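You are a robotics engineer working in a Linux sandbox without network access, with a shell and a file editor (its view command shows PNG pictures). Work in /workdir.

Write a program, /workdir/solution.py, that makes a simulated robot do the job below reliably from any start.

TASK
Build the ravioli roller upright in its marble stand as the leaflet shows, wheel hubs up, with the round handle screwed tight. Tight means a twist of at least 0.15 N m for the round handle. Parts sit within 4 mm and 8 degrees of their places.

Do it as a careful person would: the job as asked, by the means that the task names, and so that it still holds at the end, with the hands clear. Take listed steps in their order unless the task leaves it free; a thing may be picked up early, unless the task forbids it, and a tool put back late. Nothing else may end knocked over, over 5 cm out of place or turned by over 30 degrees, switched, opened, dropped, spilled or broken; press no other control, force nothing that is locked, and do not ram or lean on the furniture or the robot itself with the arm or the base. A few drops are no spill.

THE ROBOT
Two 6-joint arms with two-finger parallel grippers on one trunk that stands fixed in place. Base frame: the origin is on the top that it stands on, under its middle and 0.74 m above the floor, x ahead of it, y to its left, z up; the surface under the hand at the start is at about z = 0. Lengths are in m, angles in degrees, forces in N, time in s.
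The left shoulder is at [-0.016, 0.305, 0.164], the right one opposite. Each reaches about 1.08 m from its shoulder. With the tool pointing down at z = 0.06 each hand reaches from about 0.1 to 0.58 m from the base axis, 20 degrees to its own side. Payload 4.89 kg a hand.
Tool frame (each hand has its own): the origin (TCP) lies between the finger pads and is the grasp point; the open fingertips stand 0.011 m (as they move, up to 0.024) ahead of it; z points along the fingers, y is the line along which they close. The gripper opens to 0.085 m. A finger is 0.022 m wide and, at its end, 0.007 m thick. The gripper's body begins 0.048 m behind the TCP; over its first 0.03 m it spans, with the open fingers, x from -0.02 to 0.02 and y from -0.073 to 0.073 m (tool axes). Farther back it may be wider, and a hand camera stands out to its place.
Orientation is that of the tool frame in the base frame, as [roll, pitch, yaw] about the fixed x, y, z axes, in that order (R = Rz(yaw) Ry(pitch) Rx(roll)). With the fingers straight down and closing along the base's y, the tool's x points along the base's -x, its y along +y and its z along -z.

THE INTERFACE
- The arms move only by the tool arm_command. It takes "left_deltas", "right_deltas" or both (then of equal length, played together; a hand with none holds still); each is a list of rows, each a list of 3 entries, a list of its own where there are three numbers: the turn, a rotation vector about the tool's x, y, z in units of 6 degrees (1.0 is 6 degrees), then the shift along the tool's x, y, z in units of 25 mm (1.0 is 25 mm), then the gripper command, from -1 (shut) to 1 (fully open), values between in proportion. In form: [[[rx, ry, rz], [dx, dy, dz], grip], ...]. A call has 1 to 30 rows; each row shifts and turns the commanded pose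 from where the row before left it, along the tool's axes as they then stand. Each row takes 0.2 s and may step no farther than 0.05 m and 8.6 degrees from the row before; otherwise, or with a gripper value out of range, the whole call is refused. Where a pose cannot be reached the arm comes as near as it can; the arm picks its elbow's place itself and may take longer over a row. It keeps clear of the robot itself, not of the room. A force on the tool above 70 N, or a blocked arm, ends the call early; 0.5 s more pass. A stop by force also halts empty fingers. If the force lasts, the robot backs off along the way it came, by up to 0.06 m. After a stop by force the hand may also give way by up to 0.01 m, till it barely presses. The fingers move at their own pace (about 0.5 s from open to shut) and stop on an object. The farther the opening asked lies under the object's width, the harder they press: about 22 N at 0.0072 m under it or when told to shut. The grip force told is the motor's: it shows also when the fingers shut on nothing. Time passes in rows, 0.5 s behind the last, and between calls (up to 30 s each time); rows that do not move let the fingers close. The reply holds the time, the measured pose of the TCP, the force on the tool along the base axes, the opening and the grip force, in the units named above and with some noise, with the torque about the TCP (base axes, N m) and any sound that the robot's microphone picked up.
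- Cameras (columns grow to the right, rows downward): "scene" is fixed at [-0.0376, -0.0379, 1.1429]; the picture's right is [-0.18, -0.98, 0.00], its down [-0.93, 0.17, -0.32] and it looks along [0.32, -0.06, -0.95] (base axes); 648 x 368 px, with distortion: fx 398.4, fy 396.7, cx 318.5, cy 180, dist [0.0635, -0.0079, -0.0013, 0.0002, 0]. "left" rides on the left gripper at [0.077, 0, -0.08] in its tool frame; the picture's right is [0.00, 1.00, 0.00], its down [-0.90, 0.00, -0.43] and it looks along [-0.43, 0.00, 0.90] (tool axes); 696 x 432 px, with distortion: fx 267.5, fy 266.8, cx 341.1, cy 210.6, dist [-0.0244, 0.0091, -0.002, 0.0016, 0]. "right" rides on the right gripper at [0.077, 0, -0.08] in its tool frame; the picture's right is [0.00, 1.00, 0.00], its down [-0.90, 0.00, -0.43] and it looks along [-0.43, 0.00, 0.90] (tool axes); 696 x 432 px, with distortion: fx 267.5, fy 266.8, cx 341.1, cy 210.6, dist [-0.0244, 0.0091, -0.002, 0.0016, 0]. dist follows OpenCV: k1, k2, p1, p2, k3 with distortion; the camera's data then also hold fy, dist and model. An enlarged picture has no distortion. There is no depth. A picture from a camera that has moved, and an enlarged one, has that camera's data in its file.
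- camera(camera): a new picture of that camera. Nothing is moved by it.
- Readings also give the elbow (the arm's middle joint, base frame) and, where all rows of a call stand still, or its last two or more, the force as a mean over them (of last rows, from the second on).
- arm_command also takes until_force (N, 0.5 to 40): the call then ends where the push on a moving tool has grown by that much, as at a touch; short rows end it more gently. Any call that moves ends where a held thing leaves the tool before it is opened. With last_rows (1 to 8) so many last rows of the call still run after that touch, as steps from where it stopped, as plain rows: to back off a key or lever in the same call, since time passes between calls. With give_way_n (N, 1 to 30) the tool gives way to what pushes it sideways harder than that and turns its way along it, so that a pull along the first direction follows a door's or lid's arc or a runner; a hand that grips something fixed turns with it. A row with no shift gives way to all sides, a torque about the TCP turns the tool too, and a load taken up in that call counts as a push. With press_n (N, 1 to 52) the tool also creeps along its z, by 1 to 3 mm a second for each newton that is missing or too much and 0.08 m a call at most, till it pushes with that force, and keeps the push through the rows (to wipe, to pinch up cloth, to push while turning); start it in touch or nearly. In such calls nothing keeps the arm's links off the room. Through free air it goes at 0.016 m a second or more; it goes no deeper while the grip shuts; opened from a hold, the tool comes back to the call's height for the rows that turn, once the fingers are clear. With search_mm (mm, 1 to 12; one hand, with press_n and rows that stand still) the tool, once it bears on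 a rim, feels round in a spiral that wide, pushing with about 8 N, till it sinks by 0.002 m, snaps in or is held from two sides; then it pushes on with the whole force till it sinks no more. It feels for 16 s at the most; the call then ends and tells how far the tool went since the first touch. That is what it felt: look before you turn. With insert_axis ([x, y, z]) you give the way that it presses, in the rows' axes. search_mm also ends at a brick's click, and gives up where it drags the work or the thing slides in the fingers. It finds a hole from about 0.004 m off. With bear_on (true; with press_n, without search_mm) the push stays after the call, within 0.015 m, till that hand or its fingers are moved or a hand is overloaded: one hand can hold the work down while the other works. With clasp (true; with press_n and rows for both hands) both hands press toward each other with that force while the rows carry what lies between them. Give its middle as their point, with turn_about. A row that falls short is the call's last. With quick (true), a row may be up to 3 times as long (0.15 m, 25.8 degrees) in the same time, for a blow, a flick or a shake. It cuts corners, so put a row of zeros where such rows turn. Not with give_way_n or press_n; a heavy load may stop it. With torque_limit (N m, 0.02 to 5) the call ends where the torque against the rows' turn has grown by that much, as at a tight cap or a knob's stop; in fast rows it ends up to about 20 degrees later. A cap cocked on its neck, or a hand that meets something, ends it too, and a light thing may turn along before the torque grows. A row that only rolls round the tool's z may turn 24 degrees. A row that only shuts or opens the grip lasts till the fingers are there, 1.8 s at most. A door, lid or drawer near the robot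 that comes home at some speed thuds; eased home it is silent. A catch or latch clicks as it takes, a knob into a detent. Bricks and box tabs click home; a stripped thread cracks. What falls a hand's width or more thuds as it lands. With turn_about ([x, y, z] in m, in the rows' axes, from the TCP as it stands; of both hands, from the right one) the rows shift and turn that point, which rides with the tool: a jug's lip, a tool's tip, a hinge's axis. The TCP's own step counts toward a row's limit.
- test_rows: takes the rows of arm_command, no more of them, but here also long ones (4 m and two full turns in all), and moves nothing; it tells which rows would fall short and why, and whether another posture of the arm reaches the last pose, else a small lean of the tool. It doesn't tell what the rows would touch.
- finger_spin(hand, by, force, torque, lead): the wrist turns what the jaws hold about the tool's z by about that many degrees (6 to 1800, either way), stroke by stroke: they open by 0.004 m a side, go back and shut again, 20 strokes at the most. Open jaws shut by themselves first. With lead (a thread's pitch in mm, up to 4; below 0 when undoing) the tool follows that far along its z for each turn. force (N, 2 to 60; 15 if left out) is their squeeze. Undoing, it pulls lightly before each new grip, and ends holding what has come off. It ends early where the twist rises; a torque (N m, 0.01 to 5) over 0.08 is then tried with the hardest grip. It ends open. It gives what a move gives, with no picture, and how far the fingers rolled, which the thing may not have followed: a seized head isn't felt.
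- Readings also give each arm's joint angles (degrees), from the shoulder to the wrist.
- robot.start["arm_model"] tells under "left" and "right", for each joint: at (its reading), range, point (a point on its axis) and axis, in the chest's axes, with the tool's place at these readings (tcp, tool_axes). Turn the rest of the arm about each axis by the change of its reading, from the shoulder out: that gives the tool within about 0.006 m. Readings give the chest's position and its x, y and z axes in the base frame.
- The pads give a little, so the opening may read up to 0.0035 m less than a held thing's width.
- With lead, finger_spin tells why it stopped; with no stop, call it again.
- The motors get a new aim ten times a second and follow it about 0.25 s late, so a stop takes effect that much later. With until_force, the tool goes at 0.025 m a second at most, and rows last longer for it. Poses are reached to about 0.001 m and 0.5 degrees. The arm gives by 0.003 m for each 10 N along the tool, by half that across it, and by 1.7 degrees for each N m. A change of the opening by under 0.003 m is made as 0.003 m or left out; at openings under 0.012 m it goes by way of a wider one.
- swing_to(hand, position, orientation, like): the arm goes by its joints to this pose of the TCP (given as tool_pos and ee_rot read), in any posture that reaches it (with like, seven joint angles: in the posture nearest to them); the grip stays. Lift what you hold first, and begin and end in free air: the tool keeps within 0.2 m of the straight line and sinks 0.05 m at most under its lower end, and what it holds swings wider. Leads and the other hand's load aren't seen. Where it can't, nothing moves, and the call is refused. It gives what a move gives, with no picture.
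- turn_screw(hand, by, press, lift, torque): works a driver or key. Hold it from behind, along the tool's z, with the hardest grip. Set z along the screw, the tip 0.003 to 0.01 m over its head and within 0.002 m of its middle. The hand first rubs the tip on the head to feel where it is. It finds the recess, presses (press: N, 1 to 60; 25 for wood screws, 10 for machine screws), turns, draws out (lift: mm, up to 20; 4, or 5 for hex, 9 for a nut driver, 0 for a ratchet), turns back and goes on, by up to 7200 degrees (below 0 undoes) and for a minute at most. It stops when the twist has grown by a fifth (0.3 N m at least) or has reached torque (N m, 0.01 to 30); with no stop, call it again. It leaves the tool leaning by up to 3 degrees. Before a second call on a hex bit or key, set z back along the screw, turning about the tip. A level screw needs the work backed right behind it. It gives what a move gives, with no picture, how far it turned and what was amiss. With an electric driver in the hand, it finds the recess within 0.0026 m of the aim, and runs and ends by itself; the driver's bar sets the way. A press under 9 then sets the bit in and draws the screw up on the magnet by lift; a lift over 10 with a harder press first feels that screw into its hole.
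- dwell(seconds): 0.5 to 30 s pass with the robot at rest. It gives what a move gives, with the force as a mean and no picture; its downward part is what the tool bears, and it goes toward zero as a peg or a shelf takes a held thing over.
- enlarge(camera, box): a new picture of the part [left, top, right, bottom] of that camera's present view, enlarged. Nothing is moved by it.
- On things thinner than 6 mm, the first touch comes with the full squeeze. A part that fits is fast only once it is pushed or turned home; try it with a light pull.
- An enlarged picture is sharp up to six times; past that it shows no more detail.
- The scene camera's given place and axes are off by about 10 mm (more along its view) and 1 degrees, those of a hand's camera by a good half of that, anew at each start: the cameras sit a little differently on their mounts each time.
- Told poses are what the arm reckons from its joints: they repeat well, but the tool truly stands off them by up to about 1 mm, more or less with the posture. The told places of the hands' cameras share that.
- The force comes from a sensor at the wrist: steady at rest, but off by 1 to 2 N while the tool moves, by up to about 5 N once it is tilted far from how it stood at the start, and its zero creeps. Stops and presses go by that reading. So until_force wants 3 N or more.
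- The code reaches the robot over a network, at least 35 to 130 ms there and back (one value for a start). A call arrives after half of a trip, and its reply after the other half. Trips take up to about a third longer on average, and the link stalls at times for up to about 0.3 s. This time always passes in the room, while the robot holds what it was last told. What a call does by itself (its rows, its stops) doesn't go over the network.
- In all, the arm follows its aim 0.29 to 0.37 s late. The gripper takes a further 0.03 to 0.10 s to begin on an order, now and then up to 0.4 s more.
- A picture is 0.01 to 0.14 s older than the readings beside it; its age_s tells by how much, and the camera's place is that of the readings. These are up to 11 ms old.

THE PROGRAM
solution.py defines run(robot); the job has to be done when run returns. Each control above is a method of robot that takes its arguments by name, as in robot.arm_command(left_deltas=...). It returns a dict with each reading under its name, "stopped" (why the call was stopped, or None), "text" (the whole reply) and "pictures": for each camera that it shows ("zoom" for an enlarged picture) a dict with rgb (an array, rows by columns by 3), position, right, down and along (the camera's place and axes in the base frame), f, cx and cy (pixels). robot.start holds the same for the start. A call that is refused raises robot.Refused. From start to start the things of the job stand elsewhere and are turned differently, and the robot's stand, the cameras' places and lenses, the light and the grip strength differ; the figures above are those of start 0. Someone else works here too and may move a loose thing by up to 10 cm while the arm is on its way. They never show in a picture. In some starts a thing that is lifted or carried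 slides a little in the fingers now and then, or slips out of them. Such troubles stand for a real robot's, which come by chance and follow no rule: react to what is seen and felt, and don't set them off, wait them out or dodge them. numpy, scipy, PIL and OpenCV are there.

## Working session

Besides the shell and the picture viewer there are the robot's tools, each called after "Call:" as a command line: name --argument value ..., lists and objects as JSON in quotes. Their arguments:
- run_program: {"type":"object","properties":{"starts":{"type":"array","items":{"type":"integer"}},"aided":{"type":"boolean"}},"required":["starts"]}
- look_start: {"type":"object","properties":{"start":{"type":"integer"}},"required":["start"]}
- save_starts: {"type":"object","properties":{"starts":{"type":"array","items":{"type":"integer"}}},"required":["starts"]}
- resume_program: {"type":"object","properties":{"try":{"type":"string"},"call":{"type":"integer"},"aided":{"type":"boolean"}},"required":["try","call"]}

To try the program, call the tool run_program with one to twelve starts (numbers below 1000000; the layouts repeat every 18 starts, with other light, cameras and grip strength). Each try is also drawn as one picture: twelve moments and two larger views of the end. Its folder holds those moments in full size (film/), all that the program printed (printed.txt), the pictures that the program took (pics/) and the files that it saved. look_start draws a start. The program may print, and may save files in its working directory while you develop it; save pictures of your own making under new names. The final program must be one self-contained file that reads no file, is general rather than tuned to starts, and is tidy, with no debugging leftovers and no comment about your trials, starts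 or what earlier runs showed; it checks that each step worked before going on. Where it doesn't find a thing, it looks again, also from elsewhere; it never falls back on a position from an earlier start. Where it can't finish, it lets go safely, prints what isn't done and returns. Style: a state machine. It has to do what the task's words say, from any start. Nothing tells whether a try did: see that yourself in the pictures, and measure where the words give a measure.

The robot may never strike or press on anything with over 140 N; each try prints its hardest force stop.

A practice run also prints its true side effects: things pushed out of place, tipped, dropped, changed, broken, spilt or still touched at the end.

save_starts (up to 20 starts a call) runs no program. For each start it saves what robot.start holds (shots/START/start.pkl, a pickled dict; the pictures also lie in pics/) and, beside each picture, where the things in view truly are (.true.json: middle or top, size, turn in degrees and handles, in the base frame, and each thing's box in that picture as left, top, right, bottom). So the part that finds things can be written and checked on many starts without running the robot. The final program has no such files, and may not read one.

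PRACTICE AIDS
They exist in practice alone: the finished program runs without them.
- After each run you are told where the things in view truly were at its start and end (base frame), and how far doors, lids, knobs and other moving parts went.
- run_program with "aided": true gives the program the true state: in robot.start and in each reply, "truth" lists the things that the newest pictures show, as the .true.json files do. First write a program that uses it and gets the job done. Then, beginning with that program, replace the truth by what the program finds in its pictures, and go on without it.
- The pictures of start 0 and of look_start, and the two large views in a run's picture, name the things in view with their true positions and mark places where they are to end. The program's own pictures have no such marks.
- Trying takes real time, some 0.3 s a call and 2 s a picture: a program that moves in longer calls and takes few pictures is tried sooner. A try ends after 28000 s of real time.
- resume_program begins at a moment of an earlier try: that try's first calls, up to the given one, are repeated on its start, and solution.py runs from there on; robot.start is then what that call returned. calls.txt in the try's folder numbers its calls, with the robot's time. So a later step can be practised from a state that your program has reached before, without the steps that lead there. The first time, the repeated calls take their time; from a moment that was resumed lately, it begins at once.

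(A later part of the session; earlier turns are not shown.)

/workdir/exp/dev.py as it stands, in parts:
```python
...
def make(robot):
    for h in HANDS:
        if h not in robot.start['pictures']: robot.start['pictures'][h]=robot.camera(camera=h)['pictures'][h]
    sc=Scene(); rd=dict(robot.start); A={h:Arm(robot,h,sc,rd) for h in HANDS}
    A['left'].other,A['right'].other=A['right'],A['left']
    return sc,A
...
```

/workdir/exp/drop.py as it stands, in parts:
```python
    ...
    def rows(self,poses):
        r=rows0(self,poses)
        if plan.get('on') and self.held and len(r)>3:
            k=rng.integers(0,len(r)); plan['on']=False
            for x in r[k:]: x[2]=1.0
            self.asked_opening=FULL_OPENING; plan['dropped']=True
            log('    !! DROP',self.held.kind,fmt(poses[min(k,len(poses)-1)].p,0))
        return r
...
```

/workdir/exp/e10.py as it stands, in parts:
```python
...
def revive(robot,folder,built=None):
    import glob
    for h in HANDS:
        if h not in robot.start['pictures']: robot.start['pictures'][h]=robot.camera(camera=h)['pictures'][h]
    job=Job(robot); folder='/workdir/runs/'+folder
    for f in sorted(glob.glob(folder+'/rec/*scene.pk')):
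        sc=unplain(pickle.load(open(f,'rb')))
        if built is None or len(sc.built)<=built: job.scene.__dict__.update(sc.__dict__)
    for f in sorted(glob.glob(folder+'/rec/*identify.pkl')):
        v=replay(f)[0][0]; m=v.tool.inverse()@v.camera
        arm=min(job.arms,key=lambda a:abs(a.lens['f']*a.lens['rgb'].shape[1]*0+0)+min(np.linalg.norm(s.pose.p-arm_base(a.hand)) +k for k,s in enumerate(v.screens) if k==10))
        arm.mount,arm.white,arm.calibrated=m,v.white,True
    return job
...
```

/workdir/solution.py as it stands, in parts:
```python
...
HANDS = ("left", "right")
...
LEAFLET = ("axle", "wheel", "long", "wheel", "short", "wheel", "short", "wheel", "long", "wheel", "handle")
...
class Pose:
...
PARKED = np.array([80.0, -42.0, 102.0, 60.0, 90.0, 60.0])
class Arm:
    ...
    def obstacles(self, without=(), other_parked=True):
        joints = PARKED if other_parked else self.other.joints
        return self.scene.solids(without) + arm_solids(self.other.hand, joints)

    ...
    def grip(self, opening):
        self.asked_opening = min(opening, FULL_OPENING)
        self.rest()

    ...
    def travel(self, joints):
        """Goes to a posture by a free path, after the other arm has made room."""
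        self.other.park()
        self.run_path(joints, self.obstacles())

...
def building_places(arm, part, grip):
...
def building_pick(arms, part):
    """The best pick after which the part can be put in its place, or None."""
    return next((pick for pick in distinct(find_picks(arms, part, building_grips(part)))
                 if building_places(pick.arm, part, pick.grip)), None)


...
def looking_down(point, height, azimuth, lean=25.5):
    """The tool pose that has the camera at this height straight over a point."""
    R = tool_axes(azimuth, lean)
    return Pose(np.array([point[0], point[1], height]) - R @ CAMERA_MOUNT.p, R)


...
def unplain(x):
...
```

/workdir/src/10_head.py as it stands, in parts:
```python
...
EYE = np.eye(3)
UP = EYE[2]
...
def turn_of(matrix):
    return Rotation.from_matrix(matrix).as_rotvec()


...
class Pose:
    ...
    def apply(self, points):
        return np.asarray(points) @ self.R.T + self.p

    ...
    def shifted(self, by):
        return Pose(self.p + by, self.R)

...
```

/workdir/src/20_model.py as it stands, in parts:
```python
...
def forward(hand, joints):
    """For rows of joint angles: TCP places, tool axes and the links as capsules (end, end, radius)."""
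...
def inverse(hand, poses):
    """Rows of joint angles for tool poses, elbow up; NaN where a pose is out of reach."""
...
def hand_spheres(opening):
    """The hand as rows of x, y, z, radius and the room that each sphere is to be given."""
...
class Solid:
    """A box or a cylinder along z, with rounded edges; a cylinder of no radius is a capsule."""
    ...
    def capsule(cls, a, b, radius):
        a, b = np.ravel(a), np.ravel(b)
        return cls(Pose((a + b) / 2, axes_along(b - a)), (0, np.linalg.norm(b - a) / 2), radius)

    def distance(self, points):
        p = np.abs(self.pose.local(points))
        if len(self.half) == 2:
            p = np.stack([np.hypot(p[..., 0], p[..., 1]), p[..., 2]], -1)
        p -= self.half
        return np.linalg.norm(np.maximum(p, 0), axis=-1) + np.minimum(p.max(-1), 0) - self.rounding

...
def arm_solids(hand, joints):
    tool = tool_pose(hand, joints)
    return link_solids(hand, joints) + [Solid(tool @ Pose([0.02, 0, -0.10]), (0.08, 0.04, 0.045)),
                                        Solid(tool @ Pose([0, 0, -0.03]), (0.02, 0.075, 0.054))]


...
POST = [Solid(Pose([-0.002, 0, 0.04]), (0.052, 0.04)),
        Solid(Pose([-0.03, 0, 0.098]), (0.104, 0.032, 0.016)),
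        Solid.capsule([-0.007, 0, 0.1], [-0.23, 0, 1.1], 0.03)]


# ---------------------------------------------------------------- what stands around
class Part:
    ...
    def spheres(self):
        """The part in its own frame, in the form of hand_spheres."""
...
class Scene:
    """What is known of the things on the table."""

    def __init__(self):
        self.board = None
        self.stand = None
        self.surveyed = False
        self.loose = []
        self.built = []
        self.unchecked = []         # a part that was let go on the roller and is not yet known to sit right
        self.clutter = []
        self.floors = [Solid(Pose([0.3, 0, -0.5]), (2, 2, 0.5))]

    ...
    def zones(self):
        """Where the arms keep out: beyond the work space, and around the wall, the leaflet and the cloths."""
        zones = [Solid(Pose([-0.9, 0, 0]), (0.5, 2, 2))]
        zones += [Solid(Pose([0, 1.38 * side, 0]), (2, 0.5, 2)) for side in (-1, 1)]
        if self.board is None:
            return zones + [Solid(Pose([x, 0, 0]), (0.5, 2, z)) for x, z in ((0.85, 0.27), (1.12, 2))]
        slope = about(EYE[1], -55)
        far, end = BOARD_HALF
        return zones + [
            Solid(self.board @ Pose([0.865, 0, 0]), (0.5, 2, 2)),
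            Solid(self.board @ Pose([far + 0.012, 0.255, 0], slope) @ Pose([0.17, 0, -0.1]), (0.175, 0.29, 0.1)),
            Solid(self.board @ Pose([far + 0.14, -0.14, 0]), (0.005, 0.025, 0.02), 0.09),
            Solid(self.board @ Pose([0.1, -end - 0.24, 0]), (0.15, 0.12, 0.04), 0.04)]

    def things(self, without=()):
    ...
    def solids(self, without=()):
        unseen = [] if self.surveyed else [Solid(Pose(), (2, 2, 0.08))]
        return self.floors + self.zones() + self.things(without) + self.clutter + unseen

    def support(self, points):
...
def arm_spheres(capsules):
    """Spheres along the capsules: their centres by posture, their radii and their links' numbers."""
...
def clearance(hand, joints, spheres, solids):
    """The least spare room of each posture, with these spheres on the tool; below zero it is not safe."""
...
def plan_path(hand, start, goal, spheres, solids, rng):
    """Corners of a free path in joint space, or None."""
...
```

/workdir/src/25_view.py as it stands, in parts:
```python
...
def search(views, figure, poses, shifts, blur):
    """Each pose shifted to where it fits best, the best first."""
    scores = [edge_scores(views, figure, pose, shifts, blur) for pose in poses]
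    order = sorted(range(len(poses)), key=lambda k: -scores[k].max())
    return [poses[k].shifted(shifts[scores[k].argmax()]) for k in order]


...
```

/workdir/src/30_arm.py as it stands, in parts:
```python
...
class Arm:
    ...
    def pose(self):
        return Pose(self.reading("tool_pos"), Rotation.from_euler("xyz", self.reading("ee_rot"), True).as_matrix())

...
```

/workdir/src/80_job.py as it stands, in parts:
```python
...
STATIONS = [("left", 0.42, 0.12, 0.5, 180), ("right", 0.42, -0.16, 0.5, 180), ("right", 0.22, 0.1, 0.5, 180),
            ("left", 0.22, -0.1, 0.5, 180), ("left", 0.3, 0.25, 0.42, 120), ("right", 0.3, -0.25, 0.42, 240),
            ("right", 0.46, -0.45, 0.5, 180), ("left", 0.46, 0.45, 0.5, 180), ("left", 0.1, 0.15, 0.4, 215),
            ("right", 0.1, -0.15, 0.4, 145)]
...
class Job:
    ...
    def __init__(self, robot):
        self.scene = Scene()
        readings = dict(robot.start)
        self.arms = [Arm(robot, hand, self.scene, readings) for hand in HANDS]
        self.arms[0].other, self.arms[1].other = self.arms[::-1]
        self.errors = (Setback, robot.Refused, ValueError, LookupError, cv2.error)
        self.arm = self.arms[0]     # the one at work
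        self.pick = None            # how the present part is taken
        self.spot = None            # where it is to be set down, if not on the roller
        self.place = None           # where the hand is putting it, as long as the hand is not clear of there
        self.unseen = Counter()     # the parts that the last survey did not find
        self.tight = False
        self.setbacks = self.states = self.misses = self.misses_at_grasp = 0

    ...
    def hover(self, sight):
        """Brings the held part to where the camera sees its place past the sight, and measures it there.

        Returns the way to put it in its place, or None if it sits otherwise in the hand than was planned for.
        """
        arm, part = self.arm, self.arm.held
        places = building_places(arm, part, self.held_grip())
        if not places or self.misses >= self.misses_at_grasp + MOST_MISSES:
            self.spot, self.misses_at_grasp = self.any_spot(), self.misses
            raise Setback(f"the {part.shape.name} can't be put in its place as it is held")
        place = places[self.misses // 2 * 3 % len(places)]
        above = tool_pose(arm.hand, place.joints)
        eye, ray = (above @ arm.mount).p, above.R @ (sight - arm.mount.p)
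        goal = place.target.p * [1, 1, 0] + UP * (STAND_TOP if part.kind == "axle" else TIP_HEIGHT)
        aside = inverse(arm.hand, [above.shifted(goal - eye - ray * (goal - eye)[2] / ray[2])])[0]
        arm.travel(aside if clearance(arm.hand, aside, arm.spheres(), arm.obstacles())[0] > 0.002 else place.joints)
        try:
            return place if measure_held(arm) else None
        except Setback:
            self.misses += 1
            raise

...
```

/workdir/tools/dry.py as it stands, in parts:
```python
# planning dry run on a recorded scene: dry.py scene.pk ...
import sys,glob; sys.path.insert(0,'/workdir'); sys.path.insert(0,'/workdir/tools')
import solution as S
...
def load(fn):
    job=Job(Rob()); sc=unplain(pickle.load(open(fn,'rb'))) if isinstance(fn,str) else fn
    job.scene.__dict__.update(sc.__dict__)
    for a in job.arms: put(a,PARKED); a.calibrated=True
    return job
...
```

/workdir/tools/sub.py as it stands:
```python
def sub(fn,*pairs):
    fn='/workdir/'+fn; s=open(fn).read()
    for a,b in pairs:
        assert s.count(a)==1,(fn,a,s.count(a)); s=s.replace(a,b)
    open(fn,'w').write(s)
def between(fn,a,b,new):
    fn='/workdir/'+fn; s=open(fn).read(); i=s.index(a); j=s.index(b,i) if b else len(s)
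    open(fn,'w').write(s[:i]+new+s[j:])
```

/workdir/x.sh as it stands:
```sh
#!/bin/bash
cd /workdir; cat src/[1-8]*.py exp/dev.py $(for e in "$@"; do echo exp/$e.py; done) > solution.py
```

```bash
cd /workdir; awk '$2>395 && $2<480' runs/031_start102/calls.txt | awk '{printf "%s:%s%s ", $1,$2,($4=="enlarge"?"E":"")}'; echo; grep -n -A12 "built=7" runs/032_start102/log.txt | head -30 | cut -c1-150; ls runs/031_start102/pics/34* runs/031_start102/pics/37[0-2]*; awk '$1>395 && $1<470' runs/032_start102/calls.log | cut -c1-70
```

```text
279:396.8 280:399.5 281:401.0 282:401.9 283:401.9E 284:403.0 285:403.9 286:403.9E 287:404.1E 288:405.5 289:406.6 290:407.4 291:408.3 292:410.0 293:414.0 294:415.1 295:416.6 296:418.0 297:420.9 298:422.9 299:425.3 300:426.2 301:426.3E 302:427.4 303:428.3 304:428.4E 305:430.0E 306:431.0 307:432.3 308:433.2 309:434.1 310:436.3 311:437.2 312:438.1 313:439.0 314:440.1 315:441.8 316:444.3 317:447.8 318:449.7 319:450.6 320:451.6 321:452.4 322:453.4 323:454.3 324:455.3 325:456.2 326:459.2 327:464.5 328:465.4 329:465.4E 330:465.6E 331:467.0 332:468.1 333:469.0 334:469.9 335:471.7 336:473.1 337:475.1 338:478.1 339:479.2 
100:== choose t=420 rec=39 built=7
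101-    left wheel [330.0, 82.0, 19.0] lean 53 cost 0.5 spot None
102:== approach t=420 rec=39 built=7
103-    left wheel err [-0.2, -0.7, -0.5] tilt 0/0 [330.0, 81.0, 19.0] lean 53 cost 0.5 spot None
104:== grasp t=427 rec=41 built=7
105-    feel z 40.9 left [0.1, 0.1, 0.7] F [-1.0, 2.0, 1.0] open 32.3 
106:== thread t=441 rec=41 built=7
107-    held moved [1.1, 0.1, -0.0] turn [0.0, 0.4, -0.1] wheel err [-0.6, -0.7, 0.3] tilt 1/1
108-    locate_tip [-0.6, 0.4, 0.0]
109-    feel z 282.3 left [0.2, 0.3, -0.1] F [-2.0, 2.0, -0.0] open 20.0 
110-    feel z 225.0 left [0.0, -0.1, 5.6] F [-2.0, 2.0, 2.0] open 20.0 stopped in row 9 (left hand): 
111-== choose t=459 rec=43 built=8
112-    left long [402.0, -69.0, 27.0] lean 53 cost 0.8 spot None
113-== approach t=459 rec=43 built=8
114-    left long err [-0.2, -0.9, 0.0] tilt 0/0 [402.0, -70.0, 27.0] lean 53 cost 0.8 spot None
115-== grasp t=464 rec=44 built=8
116-    feel z 41.9 left [0.8, 0.4, 0.9] F [0.0, 0.0, -2.0] open 36.8 
117-== thread t=477 rec=44 built=8
118-    held moved [-0.9, 0.2, -1.9] turn [-0.2, 0.4, -0.2] long err [-0.0, -0.5, 0.1] tilt 0/0
runs/031_start102/pics/341_zoom.json
runs/031_start102/pics/341_zoom.png
runs/031_start102/pics/344_zoom.json
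runs/031_start102/pics/344_zoom.png
runs/031_start102/pics/345_zoom.json
runs/031_start102/pics/345_zoom.png
runs/031_start102/pics/371_zoom.json
runs/031_start102/pics/371_zoom.png
runs/031_start102/pics/372_zoom.json
runs/031_start102/pics/372_zoom.png
397.2 left arm_command 11 p [263.7, -247.5, 226.8] F [0.2, -0.8, -0.5]
399.9 left arm_command 10 p [281.9, -22.8, 344.4] F [0.3, 0.3, -1.0] T
401.4 left arm_command 4 p [207.8, 27.0, 313.2] F [0.2, 1.1, -1.2] T [
402.2 left arm_command 1 p [208.3, 27.3, 313.1] F [0.2, 1.0, -0.9] T [
403.4 left arm_command 1 p [208.4, 27.4, 315.2] F [0.4, 1.3, -1.4] T [
404.3 left arm_command 1 p [208.3, 27.4, 315.1] F [0.3, 0.9, -1.8] T [
406.0 left arm_command 3 p [187.2, -19.8, 314.5] F [0.4, 1.9, -1.4] T 
407.1 left arm_command 2 p [187.5, -21.1, 296.3] F [0.2, 1.2, -0.8] T 
408.0 left arm_command 1 p [187.2, -19.8, 295.0] F [0.3, 0.9, -1.2] T 
408.9 left arm_command 1 p [187.1, -19.8, 295.0] F [0.6, 1.2, -1.2] T 
410.5 left arm_command 5 p [188.4, -20.5, 281.2] F [0.4, 1.5, -1.4] T 
411.9 left arm_command 12 p [188.5, -20.3, 273.4] F [-0.2, 1.0, -1.6] 
414.0 left arm_command 7 p [186.8, -20.4, 270.2] F [0.5, 0.9, -1.4] T 
417.5 left arm_command 10 p [186.9, -19.7, 206.5] F [0.2, 0.9, 0.9] T 
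418.6 left arm_command 1 p [186.9, -19.7, 206.4] F [0.3, 1.0, -1.1] T 
420.3 left arm_command 5 p [173.3, -57.3, 250.7] F [0.6, 1.5, -1.4] T 
421.8 left arm_command 1 p [173.0, -57.2, 251.8] F [0.5, 1.3, -1.2] T 
424.3 left arm_command 9 p [385.4, 7.0, 119.5] F [-2.3, 1.6, -0.5] T [
425.2 left arm_command 1 p [385.5, 6.9, 119.6] F [-2.2, 1.8, -0.2] T [
426.5 left arm_command 3 p [338.2, 71.7, 100.9] F [-1.9, 1.7, -0.1] T 
427.4 left arm_command 1 p [338.5, 71.3, 100.5] F [-1.5, 2.2, -0.2] T 
429.9 left arm_command 1 p [338.5, 71.3, 100.4] F [-1.9, 2.2, 0.0] T [
431.2 left arm_command 3 p [338.6, 71.3, 70.0] F [-1.2, 2.4, 0.5] T [-
432.1 left arm_command 1 p [338.7, 71.3, 70.0] F [-1.5, 2.0, 0.4] T [-
433.0 left arm_command 1 p [337.5, 70.4, 70.0] F [-1.7, 2.2, 0.1] T [-
435.3 left arm_command 8 p [338.5, 71.2, 40.9] F [-1.3, 1.7, 0.9] T [-
436.2 left arm_command 1 p [338.6, 71.2, 39.9] F [-1.5, 1.8, 0.3] T [-
437.1 left arm_command 1 p [338.5, 71.3, 39.8] F [-1.4, 1.6, 0.1] T [-
437.9 left arm_command 1 p [338.4, 70.3, 39.7] F [-1.6, 2.5, 0.8] T [-
439.0 left arm_command 1 p [338.4, 70.2, 39.7] F [-1.6, 2.6, 0.3] T [-
440.9 left arm_command 6 p [338.1, 71.1, 100.1] F [-1.7, 2.1, -1.5] T 
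442.7 left arm_command 5 p [338.9, 71.6, 240.4] F [-1.8, 1.7, -1.2] T 
444.9 left arm_command 7 p [177.3, 25.9, 327.8] F [-1.5, 2.2, -1.2] T 
445.8 left arm_command 1 p [178.4, 25.5, 317.1] F [-1.7, 2.2, -0.5] T 
446.7 left arm_command 1 p [178.4, 25.5, 317.0] F [-1.6, 2.3, -0.6] T 
448.4 left arm_command 3 p [203.0, -10.8, 316.2] F [-1.7, 1.9, -0.4] T
449.5 left arm_command 2 p [203.1, -10.2, 296.8] F [-1.6, 2.0, -0.7] T
450.3 left arm_command 1 p [203.0, -10.2, 296.4] F [-2.1, 2.3, -0.6] T
451.2 left arm_command 1 p [204.0, -11.1, 296.2] F [-1.7, 2.2, -0.6] T
452.9 left arm_command 5 p [203.5, -10.1, 282.3] F [-1.8, 1.9, -0.3] T
456.2 left arm_command 9 p [203.3, -10.5, 225.0] F [-2.1, 1.9, 2.3] T 
457.3 left arm_command 1 p [203.4, -10.6, 224.9] F [-1.9, 1.9, 0.0] T 
458.8 left arm_command 4 p [229.6, -40.7, 270.0] F [-1.7, 2.5, -0.5] T
460.2 left arm_command 1 p [229.6, -40.6, 269.8] F [-1.9, 2.3, -0.2] T
462.9 left arm_command 10 p [395.2, -81.0, 101.2] F [0.2, 0.4, -2.1] T
463.8 left arm_command 1 p [395.1, -80.8, 101.4] F [0.3, 0.6, -1.7] T 
466.2 left arm_command 1 p [395.0, -81.9, 101.4] F [0.7, 0.9, -1.6] T 
467.5 left arm_command 3 p [394.9, -80.7, 70.2] F [0.5, 0.6, -1.6] T [
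468.4 left arm_command 1 p [395.6, -81.7, 70.7] F [1.0, 1.1, -1.1] T [
469.2 left arm_command 1 p [394.8, -81.8, 70.8] F [0.3, 1.1, -1.3] T [
```

```bash
cd /workdir; cat > exp/e12.py <<'EOF'
def run(robot):
    s=robot.start; print(s['text'][:900])
    sc,A=make(robot); a=A['left']; print(a.joints, inverse('left',[a.pose]).round(1), a.other.joints)
    p,R,caps=forward('left',a.joints); cs,rad,links=arm_spheres(caps)
    for n,sol in [('post%d'%k,x) for k,x in enumerate(POST)]+[('other%d'%k,x) for k,x in enumerate(arm_solids('right',a.other.joints))]:
        d=sol.distance(cs[0])-rad; hs=a.spheres(); h=sol.distance(a.pose.apply(hs[:,:3]))-hs[:,3]
        if min(d.min(),h.min())<.1: print(n,'link',links[d.argmin()],round(d.min(),3),'hand',round(h.min(),3))
    print('self',clearance('left',a.joints,a.spheres(),[]))
    for v in np.vstack([EYE,-EYE]):
        print(v,robot.test_rows(left_deltas=a.rows([a.pose.shifted(v*.02)]))['text'][:200].replace('\n',' '))
    cv2.imwrite('scene.png',robot.camera(camera='scene')['pictures']['scene']['rgb'][:,:,::-1])
EOF
./x.sh e12
```

```text
(no output)
```

Call:
resume_program --try "031_start102" --call 320 --aided true

```text
start 102: the program ran to its end; ended at 452 s after 9 calls; force stops 0; side effects: rr wheel0 is still touched; picture: runs/033_start102/film.png
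truly, at the start (base frame, m): marble stand middle [0.195, 0.0, 0.032], turned -90.0 degrees; axle middle [0.35, -0.12, 0.023], turned 83.0 degrees; fluted wheel middle [0.035, 0.182, 0.007], turned 1.0 degrees; long spacer middle [0.128, -0.168, 0.027], turned -109.0 degrees; fluted wheel middle [0.155, 0.211, 0.019], turned -73.0 degrees; short spacer middle [0.081, -0.123, 0.012], turned 100.0 degrees; fluted wheel middle [0.345, 0.209, 0.019], turned -100.0 degrees; short spacer middle [0.312, -0.028, 0.02], turned -171.0 degrees; fluted wheel middle [0.23, 0.254, 0.019], turned -39.0 degrees; long spacer middle [0.402, -0.069, 0.027], turned 161.0 degrees; fluted wheel middle [0.33, 0.082, 0.019], turned -53.0 degrees; round handle middle [0.083, -0.207, 0.019], turned 115.0 degrees; green t-shirt middle [0.533, -0.141, 0.032], its own corners (two of the hem, then the upper outer ends) [[0.454, -0.145, 0.001], [0.526, -0.137, 0.001], [0.582, -0.239, 0.001], [0.478, -0.064, 0.001]], the middle of its top edge [0.617, -0.163, 0.005], 21% lying open; ravioli roller leaflet middle [0.523, 0.227, 0.133], turned -91.0 degrees; ravioli roller board middle [0.255, 0.0, 0.012], turned -90.0 degrees; red tea towel middle [0.36, -0.523, 0.02], its own corners [[0.469, -0.447, 0.001], [0.416, -0.546, 0.001], [0.413, -0.558, 0.013], [0.273, -0.485, 0.006]], 22% lying open
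truly, at the end (base frame, m): marble stand middle [0.195, 0.0, 0.032], turned -90.0 degrees; axle middle [0.195, 0.0, 0.144], turned -90.0 degrees; fluted wheel middle [0.088, -0.012, 0.648], turned 2.0 degrees; fluted wheel middle [0.195, 0.0, 0.146], turned -16.0 degrees; short spacer middle [0.196, 0.0, 0.189], turned 20.0 degrees; fluted wheel middle [0.195, 0.0, 0.174], turned -55.0 degrees; fluted wheel middle [0.195, 0.001, 0.103], turned -5.0 degrees; long spacer middle [0.402, -0.069, 0.027], turned 161.0 degrees; fluted wheel middle [0.33, 0.082, 0.019], turned -54.0 degrees; round handle middle [0.083, -0.207, 0.019], turned 115.0 degrees
time_s: 451.6
left_tool_pos: [0.0757, 0.0037, 0.665]
left_ee_rot: [129.3, -7.2, 56.4]
left_wrist_force: [1.3, -1.5, -3.3]
left_wrist_torque: [0.05, -0.12, 0.04]
left_opening: 0.0184
left_finger_force: 42.0
left_joint angles: [93.0, -12.8, 0.0, 73.3, 87.9, 134.9, -45.5]
left_elbow: [0.058, 0.514, 0.579]
left hand out of reach, approached as far as the arm can: row 1 (row 1: the arm would meet the robot's body; short by 0.029 m and 3.0 degrees)
right_tool_pos: [-0.0441, -0.2434, 0.4344]
right_ee_rot: [179.9, -0.3, -159.8]
right_wrist_force: [0.1, 0.2, -0.5]
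right_wrist_torque: [-0.02, 0.03, -0.01]
right_opening: 0.0368
right_finger_force: 0.1
right_joint angles: [79.3, -42.0, 0.0, 101.9, 59.8, 89.7, 59.0]
right_elbow: [0.0, -0.6979, 0.4801]
left joints allow a turn about the tool's z of: [130.0, -220.0]
chest position: [0.0, -0.0001, 0.164]
chest axes: [[1.0, 0.0, 0.0], [0.0, 1.0, 0.0], [0
[ 93.  -12.8  73.3  87.9 134.9 -45.5] [[ 92.9 -12.8  73.4  88.  134.9 -45.6]] [ 79.3 -42.  101.9  59.8  89.7  59. ]
post2 link 6 0.038 hand 0.072
self [0.02083982]
[1. 0. 0.] every row is in reach
[0. 1. 0.] every row is in reach
[0. 0. 1.] left hand would fall short: row 1 (row 1: the arm would meet the robot's body; short by 0.02 m and 0.0 degrees; no clear posture reaches the last pose from here; it does with the tool turned by [-1.0,
[-1. -0. -0.] left hand would fall short: row 1 (row 1: the arm would meet the robot's body; short by 0.019 m and 0.0 degrees; no clear posture reaches the last pose from here; it does with the tool turned by [-1.0
[-0. -1. -0.] left hand would fall short: row 1 (row 1: the arm would meet the robot's body; short by 0.02 m and 0.0 degrees; no clear posture reaches the last pose from here; it does with the tool turned by [-8.0,
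[-0. -0. -1.] every row is in reach
```

```bash
cd /workdir; cat > exp/e12.py <<'EOF'
import re
def run(robot):
    sc,A=make(robot); a=A['left']; P=a.pose; out=[]
    def rows(poses):
        r=[];at=P
        for g in poses:
            st=at.inverse()@g; r.append([(np.degrees(turn_of(st.R))/6).tolist(),(st.p/.025).tolist(),-1.0]); at=g
        return r
    for dz in (.1,0.05,0,-.05,-.1,-.2,-.3,-.4):
      for s,v in (([.1,.03,0],[-1,0,0]),([.1,-.08,0],[-1,0,0]),([0.03,.06,0],[0,-1,0])):
        v=np.array(v,float); pre=[P.shifted([.06,.04,-.01]),P.shifted(np.array(s)+UP*dz)]
        t=robot.test_rows(left_deltas=rows(pre+[pre[-1].shifted(v*.25)]))['text']
        m=re.search(r'row (\d): ([^;]*); short by ([\d.]+) m',t)
        if not m or m.group(1)!='3': print(dz,s,t[:70].replace('\n',' ')); continue
        Q=pre[-1].shifted(v*(.25-float(m.group(3)))); q=inverse('left',[Q])
        if np.isnan(q).any(): print(dz,s,'nan',m.group(2)); continue
        cs,rad,links=arm_spheres(forward('left',q)[2]); d=POST[2].distance(cs[0])-rad; k=d.argmin()
        hs=hand_spheres(.02); h=POST[2].distance(Q.apply(hs[:,:3]))-hs[:,3]
        print(dz,s,m.group(2)[-12:],'link',links[k],cs[0][k].round(2),'%.3f hand %.3f'%(d[k],h.min()))
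EOF
./x.sh e12
```

```text
(no output)
```

Call:
resume_program --try "031_start102" --call 320 --aided true

```text
start 102: the program ran to its end; ended at 454 s after 26 calls; force stops 0; side effects: rr wheel0 is still touched; picture: runs/034_start102/film.png
truly, at the start (base frame, m): marble stand middle [0.195, 0.0, 0.032], turned -90.0 degrees; axle middle [0.35, -0.12, 0.023], turned 83.0 degrees; fluted wheel middle [0.035, 0.182, 0.007], turned 1.0 degrees; long spacer middle [0.128, -0.168, 0.027], turned -109.0 degrees; fluted wheel middle [0.155, 0.211, 0.019], turned -73.0 degrees; short spacer middle [0.081, -0.123, 0.012], turned 100.0 degrees; fluted wheel middle [0.345, 0.209, 0.019], turned -100.0 degrees; short spacer middle [0.312, -0.028, 0.02], turned -171.0 degrees; fluted wheel middle [0.23, 0.254, 0.019], turned -39.0 degrees; long spacer middle [0.402, -0.069, 0.027], turned 161.0 degrees; fluted wheel middle [0.33, 0.082, 0.019], turned -53.0 degrees; round handle middle [0.083, -0.207, 0.019], turned 115.0 degrees; green t-shirt middle [0.533, -0.141, 0.032], its own corners (two of the hem, then the upper outer ends) [[0.454, -0.145, 0.001], [0.526, -0.137, 0.001], [0.582, -0.239, 0.001], [0.478, -0.064, 0.001]], the middle of its top edge [0.617, -0.163, 0.005], 21% lying open; ravioli roller leaflet middle [0.523, 0.227, 0.133], turned -91.0 degrees; ravioli roller board middle [0.255, 0.0, 0.012], turned -90.0 degrees; red tea towel middle [0.36, -0.523, 0.02], its own corners [[0.469, -0.447, 0.001], [0.416, -0.546, 0.001], [0.413, -0.558, 0.013], [0.273, -0.485, 0.006]], 22% lying open
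truly, at the end (base frame, m): marble stand middle [0.195, 0.0, 0.032], turned -90.0 degrees; axle middle [0.195, 0.0, 0.144], turned -90.0 degrees; fluted wheel middle [0.088, -0.012, 0.648], turned 2.0 degrees; fluted wheel middle [0.195, 0.0, 0.146], turned -16.0 degrees; short spacer middle [0.196, 0.0, 0.189], turned 20.0 degrees; fluted wheel middle [0.195, 0.0, 0.174], turned -55.0 degrees; fluted wheel middle [0.195, 0.001, 0.103], turned -5.0 degrees; long spacer middle [0.402, -0.069, 0.027], turned 161.0 degrees; fluted wheel middle [0.33, 0.082, 0.019], turned -54.0 degrees; round handle middle [0.083, -0.207, 0.019], turned 115.0 degrees
0.1 [0.1, 0.03, 0] robot's body link 6 [-0.11  0.11  0.92] 0.064 hand 0.088
0.1 [0.1, -0.08, 0] robot's body link 7 [-0.06  0.02  0.93] 0.054 hand 0.127
0.1 [0.03, 0.06, 0] robot's body link 7 [-0.07  0.05  0.93] 0.052 hand 0.114
0.05 [0.1, 0.03, 0] robot's body link 7 [-0.12  0.09  0.82] 0.028 hand 0.017
0.05 [0.1, -0.08, 0] robot's body link 7 [-0.04  0.02  0.88] 0.066 hand 0.139
0.05 [0.03, 0.06, 0] robot's body link 6 [-0.06  0.09  0.87] 0.072 hand 0.112
0 [0.1, 0.03, 0] robot's body link 7 [-0.16  0.09  0.77] 0.020 hand -0.014
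0 [0.1, -0.08, 0] robot's body link 7 [-0.04  0.02  0.83] 0.050 hand 0.124
0 [0.03, 0.06, 0] robot's body link 6 [-0.06  0.08  0.82] 0.058 hand 0.099
-0.05 [0.1, 0.03, 0] robot's body link 7 [-0.15  0.09  0.72] 0.020 hand -0.013
-0.05 [0.1, -0.08, 0] robot's body link 7 [-0.1   0.02  0.78] -0.013 hand 0.060
-0.05 [0.03, 0.06, 0] every row is in reach
-0.1 [0.1, 0.03, 0] robot's body link 7 [-0.14  0.09  0.67] 0.020 hand -0.013
-0.1 [0.1, -0.08, 0] robot's body link 7 [-0.09  0.02  0.73] -0.014 hand 0.059
-0.1 [0.03, 0.06, 0] every row is in reach
-0.2 [0.1, 0.03, 0] robot's body link 7 [-0.12  0.09  0.57] 0.020 hand -0.012
-0.2 [0.1, -0.08, 0] robot's body link 7 [-0.07  0.02  0.63] -0.012 hand 0.061
-0.2 [0.03, 0.06, 0] robot's body link 7 [-0.07  0.03  0.63] -0.013 hand 0.050
-0.3 [0.1, 0.03, 0] robot's body link 7 [-0.09  0.09  0.47] 0.019 hand -0.012
-0.3 [0.1, -0.08, 0] robot's body link 7 [-0.04  0.02  0.53] -0.011 hand 0.062
-0.3 [0.03, 0.06, 0] robot's body link 6 [-0.06  0.04  0.52] -0.018 hand 0.027
-0.4 [0.1, 0.03, 0] robot's body link 7 [-0.07  0.09  0.37] 0.019 hand -0.011
-0.4 [0.1, -0.08, 0] robot's body link 7 [-0.02  0.02  0.43] -0.010 hand 0.063
-0.4 [0.03, 0.06, 0] robot's body link 6 [-0.06  0.05  0.42] -0.018 hand 0.008
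```

```bash
cd /workdir; python3 - <<'EOF'
import json
print([[round(x,2) for x in json.load(open(f'shots/{k}/pics/000_scene.json'))['position']] for k in range(18)])
import sys; sys.path.insert(0,'/workdir/tools')
from sub import *
sub('src/20_model.py',('''        """Where the arms keep out: beyond the work space, and around the wall, the leaflet and the cloths."""
        zones = [Solid(Pose([-0.9, 0, 0]), (0.5, 2, 2))]
''','''        """Where the arms keep out: beyond the work space, and around the wall, the leaflet and the cloths."""
        zones = [Solid(Pose([-0.9, 0, 0]), (0.5, 2, 2)), Solid(Pose([0, 0, CEILING + 0.5]), (2, 2, 0.5))]
'''),('''        Solid.capsule([-0.007, 0, 0.1], [-0.23, 0, 1.1], 0.03)]
''','''        Solid.capsule([-0.007, 0, 0.1], [-0.23, 0, 1.1], 0.03)]
CEILING = 0.82      # the arms stay under the head of the camera's post
'''))
sub('src/80_job.py',('''        arm.travel(aside if clearance(arm.hand, aside, arm.spheres(), arm.obstacles())[0] > 0.002 else place.joints)
        try:
''','''        room = clearance(arm.hand, aside, arm.spheres(), arm.obstacles())[0]
        try:
            arm.travel(aside if room > 0.002 else place.joints)
'''))
EOF
./x.sh e10; cat > tools/paths.py <<'EOF'
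import sys,glob,time; sys.path.insert(0,'/workdir')
import solution as S
from solution import *
from multiprocessing import Pool
class R: pass
def one(f):
    robot=R(); robot.start=pickle.load(open('/workdir/shots/0/start.pkl','rb')); sc,A=make(robot)
    sc.__dict__.update(unplain(pickle.load(open(f,'rb'))).__dict__); sc.unchecked=[]
    if len(sc.built)>=11: return []
    due=LEAFLET[len(sc.built)]; out=[]
    for part in [p for p in sc.loose if p.kind==due]:
        S.CEILING=.82
        pick=building_pick(list(A.values()),part)
        if not pick: continue
        arm=pick.arm; arm.readings[arm.hand+'_joint angles']=np.insert(pick.joints,2,0); arm.readings[arm.hand+'_opening']=pick.grip.width
        pl=building_places(arm,part,pick.grip)[0]; arm.held,arm.in_hand=part,pick.grip.in_hand; row=[f.split('/')[1],due]
        for c in (5,.82):
            S.CEILING=c; t=time.process_time(); p=plan_path(arm.hand,pick.joints,pl.joints,arm.spheres(),arm.obstacles([part]),np.random.default_rng(0))
            if p is None: row+=[None,0,0]; continue
            d=np.vstack([np.linspace(a,b,20) for a,b in zip(p,p[1:])]); cs,rad,_=arm_spheres(forward(arm.hand,d)[2])
            row+=[len(p),round(float((cs[...,2]+rad).max()),2),round(time.process_time()-t,1)]
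        out.append(row); arm.held=None
    return out
if __name__=='__main__':
    rows=sum(Pool(8).map(one,sys.argv[1:]),[])
    print(len(rows),'fail free',sum(r[2] is None for r in rows),'fail ceil',sum(r[5] is None for r in rows))
    for r in rows:
        if r[2] is None or r[5] is None or r[3]>.8 or r[7]>3: print(r)
EOF
nproc; OMP_NUM_THREADS=1 timeout 550 python3 tools/paths.py runs/032*/rec/*scene.pk runs/02[34]*/rec/*scene.pk
```

```text
[[-0.04, -0.04, 1.14], [0.13, 0.84, 0.71], [0.03, 0.04, 1.08], [-0.06, -0.16, 1.03], [0.07, 0.17, 1.1], [0.15, 0.9, 0.7], [-0.51, 0.73, 0.88], [0.01, 0.08, 1.07], [-0.0, -0.19, 1.02], [0.09, 0.7, 0.65], [0.06, 0.04, 1.11], [-0.02, -0.03, 1.07], [-0.02, 0.08, 1.03], [-0.01, 0.69, 0.66], [-0.09, -0.01, 0.83], [-0.07, 0.02, 1.01], [0.17, 0.79, 0.62], [-0.54, 1.11, 1.22]]
2
376 fail free 0 fail ceil 0
['032_start102', 'wheel', 6, 0.93, 0.3, 5, 0.65, 0.4]
['032_start102', 'wheel', 6, 0.93, 0.3, 5, 0.65, 0.4]
['032_start102', 'wheel', 5, 0.94, 0.3, 5, 0.65, 0.3]
['023_start12', 'wheel', 6, 0.93, 0.3, 5, 0.65, 0.4]
['023_start12', 'wheel', 6, 0.93, 0.3, 5, 0.65, 0.4]
['023_start12', 'wheel', 6, 0.93, 0.3, 5, 0.65, 0.4]
['023_start12', 'wheel', 5, 0.94, 0.3, 5, 0.65, 0.3]
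['023_start14', 'long', 4, 0.83, 0.2, 5, 0.71, 0.2]
['023_start14', 'long', 4, 0.83, 0.2, 5, 0.71, 0.2]
```

```bash
cd /workdir; python3 - <<'EOF'
import sys; sys.path.insert(0,'/workdir/tools')
from sub import *
sub('src/20_model.py',('''    def __init__(self):
        self.board = None
''','''    def __init__(self, fixed_camera):
        self.fixed_camera = Solid(Pose(fixed_camera), (0, 0), 0.05)
        self.board = None
'''),('''        return self.floors + self.zones() + self.things(without) + self.clutter + unseen
''','''        return self.floors + self.zones() + self.things(without) + self.clutter + unseen + [self.fixed_camera]
'''))
sub('src/80_job.py',('self.scene = Scene()','self.scene = Scene(robot.start["pictures"]["scene"]["position"])'))
sub('exp/dev.py',("    for h in HANDS:\n        if h not in robot.start['pictures']","    for h in HANDS+('scene',):\n        if h not in robot.start['pictures']"),("sc=Scene();","sc=Scene(robot.start['pictures']['scene']['position']);"))
sub('exp/e10.py',("    for h in HANDS:\n        if h not in robot.start['pictures']","    for h in HANDS+('scene',):\n        if h not in robot.start['pictures']"))
EOF
./x.sh e10; python3 - <<'EOF'
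import sys; sys.path.insert(0,'/workdir')
from solution import *
class R: pass
for k in range(18):
    r=R(); r.start=pickle.load(open(f'/workdir/shots/{k}/start.pkl','rb')); sc,A=make(r); sp=hand_spheres(.085)
    ceil=[sc.zones()[1],sc.fixed_camera]
    c=[clearance(h,q,sp,ceil)[0] for h in HANDS for q in (PARKED,A[h].joints)]+[clearance(h,inverse(h,[looking_down((x,y),z,a)]),sp,ceil)[0] for h,x,y,z,a in STATIONS]
    print(k,round(min(c),3),end='; ')
EOF
```

```text
0 0.03; 1 0.03; 2 0.03; 3 0.03; 4 0.03; 5 0.03; 6 0.03; 7 0.03; 8 0.03; 9 0.03; 10 0.03; 11 0.03; 12 0.03; 13 0.03; 14 0.03; 15 0.03; 16 0.03; 17 0.03; 
```

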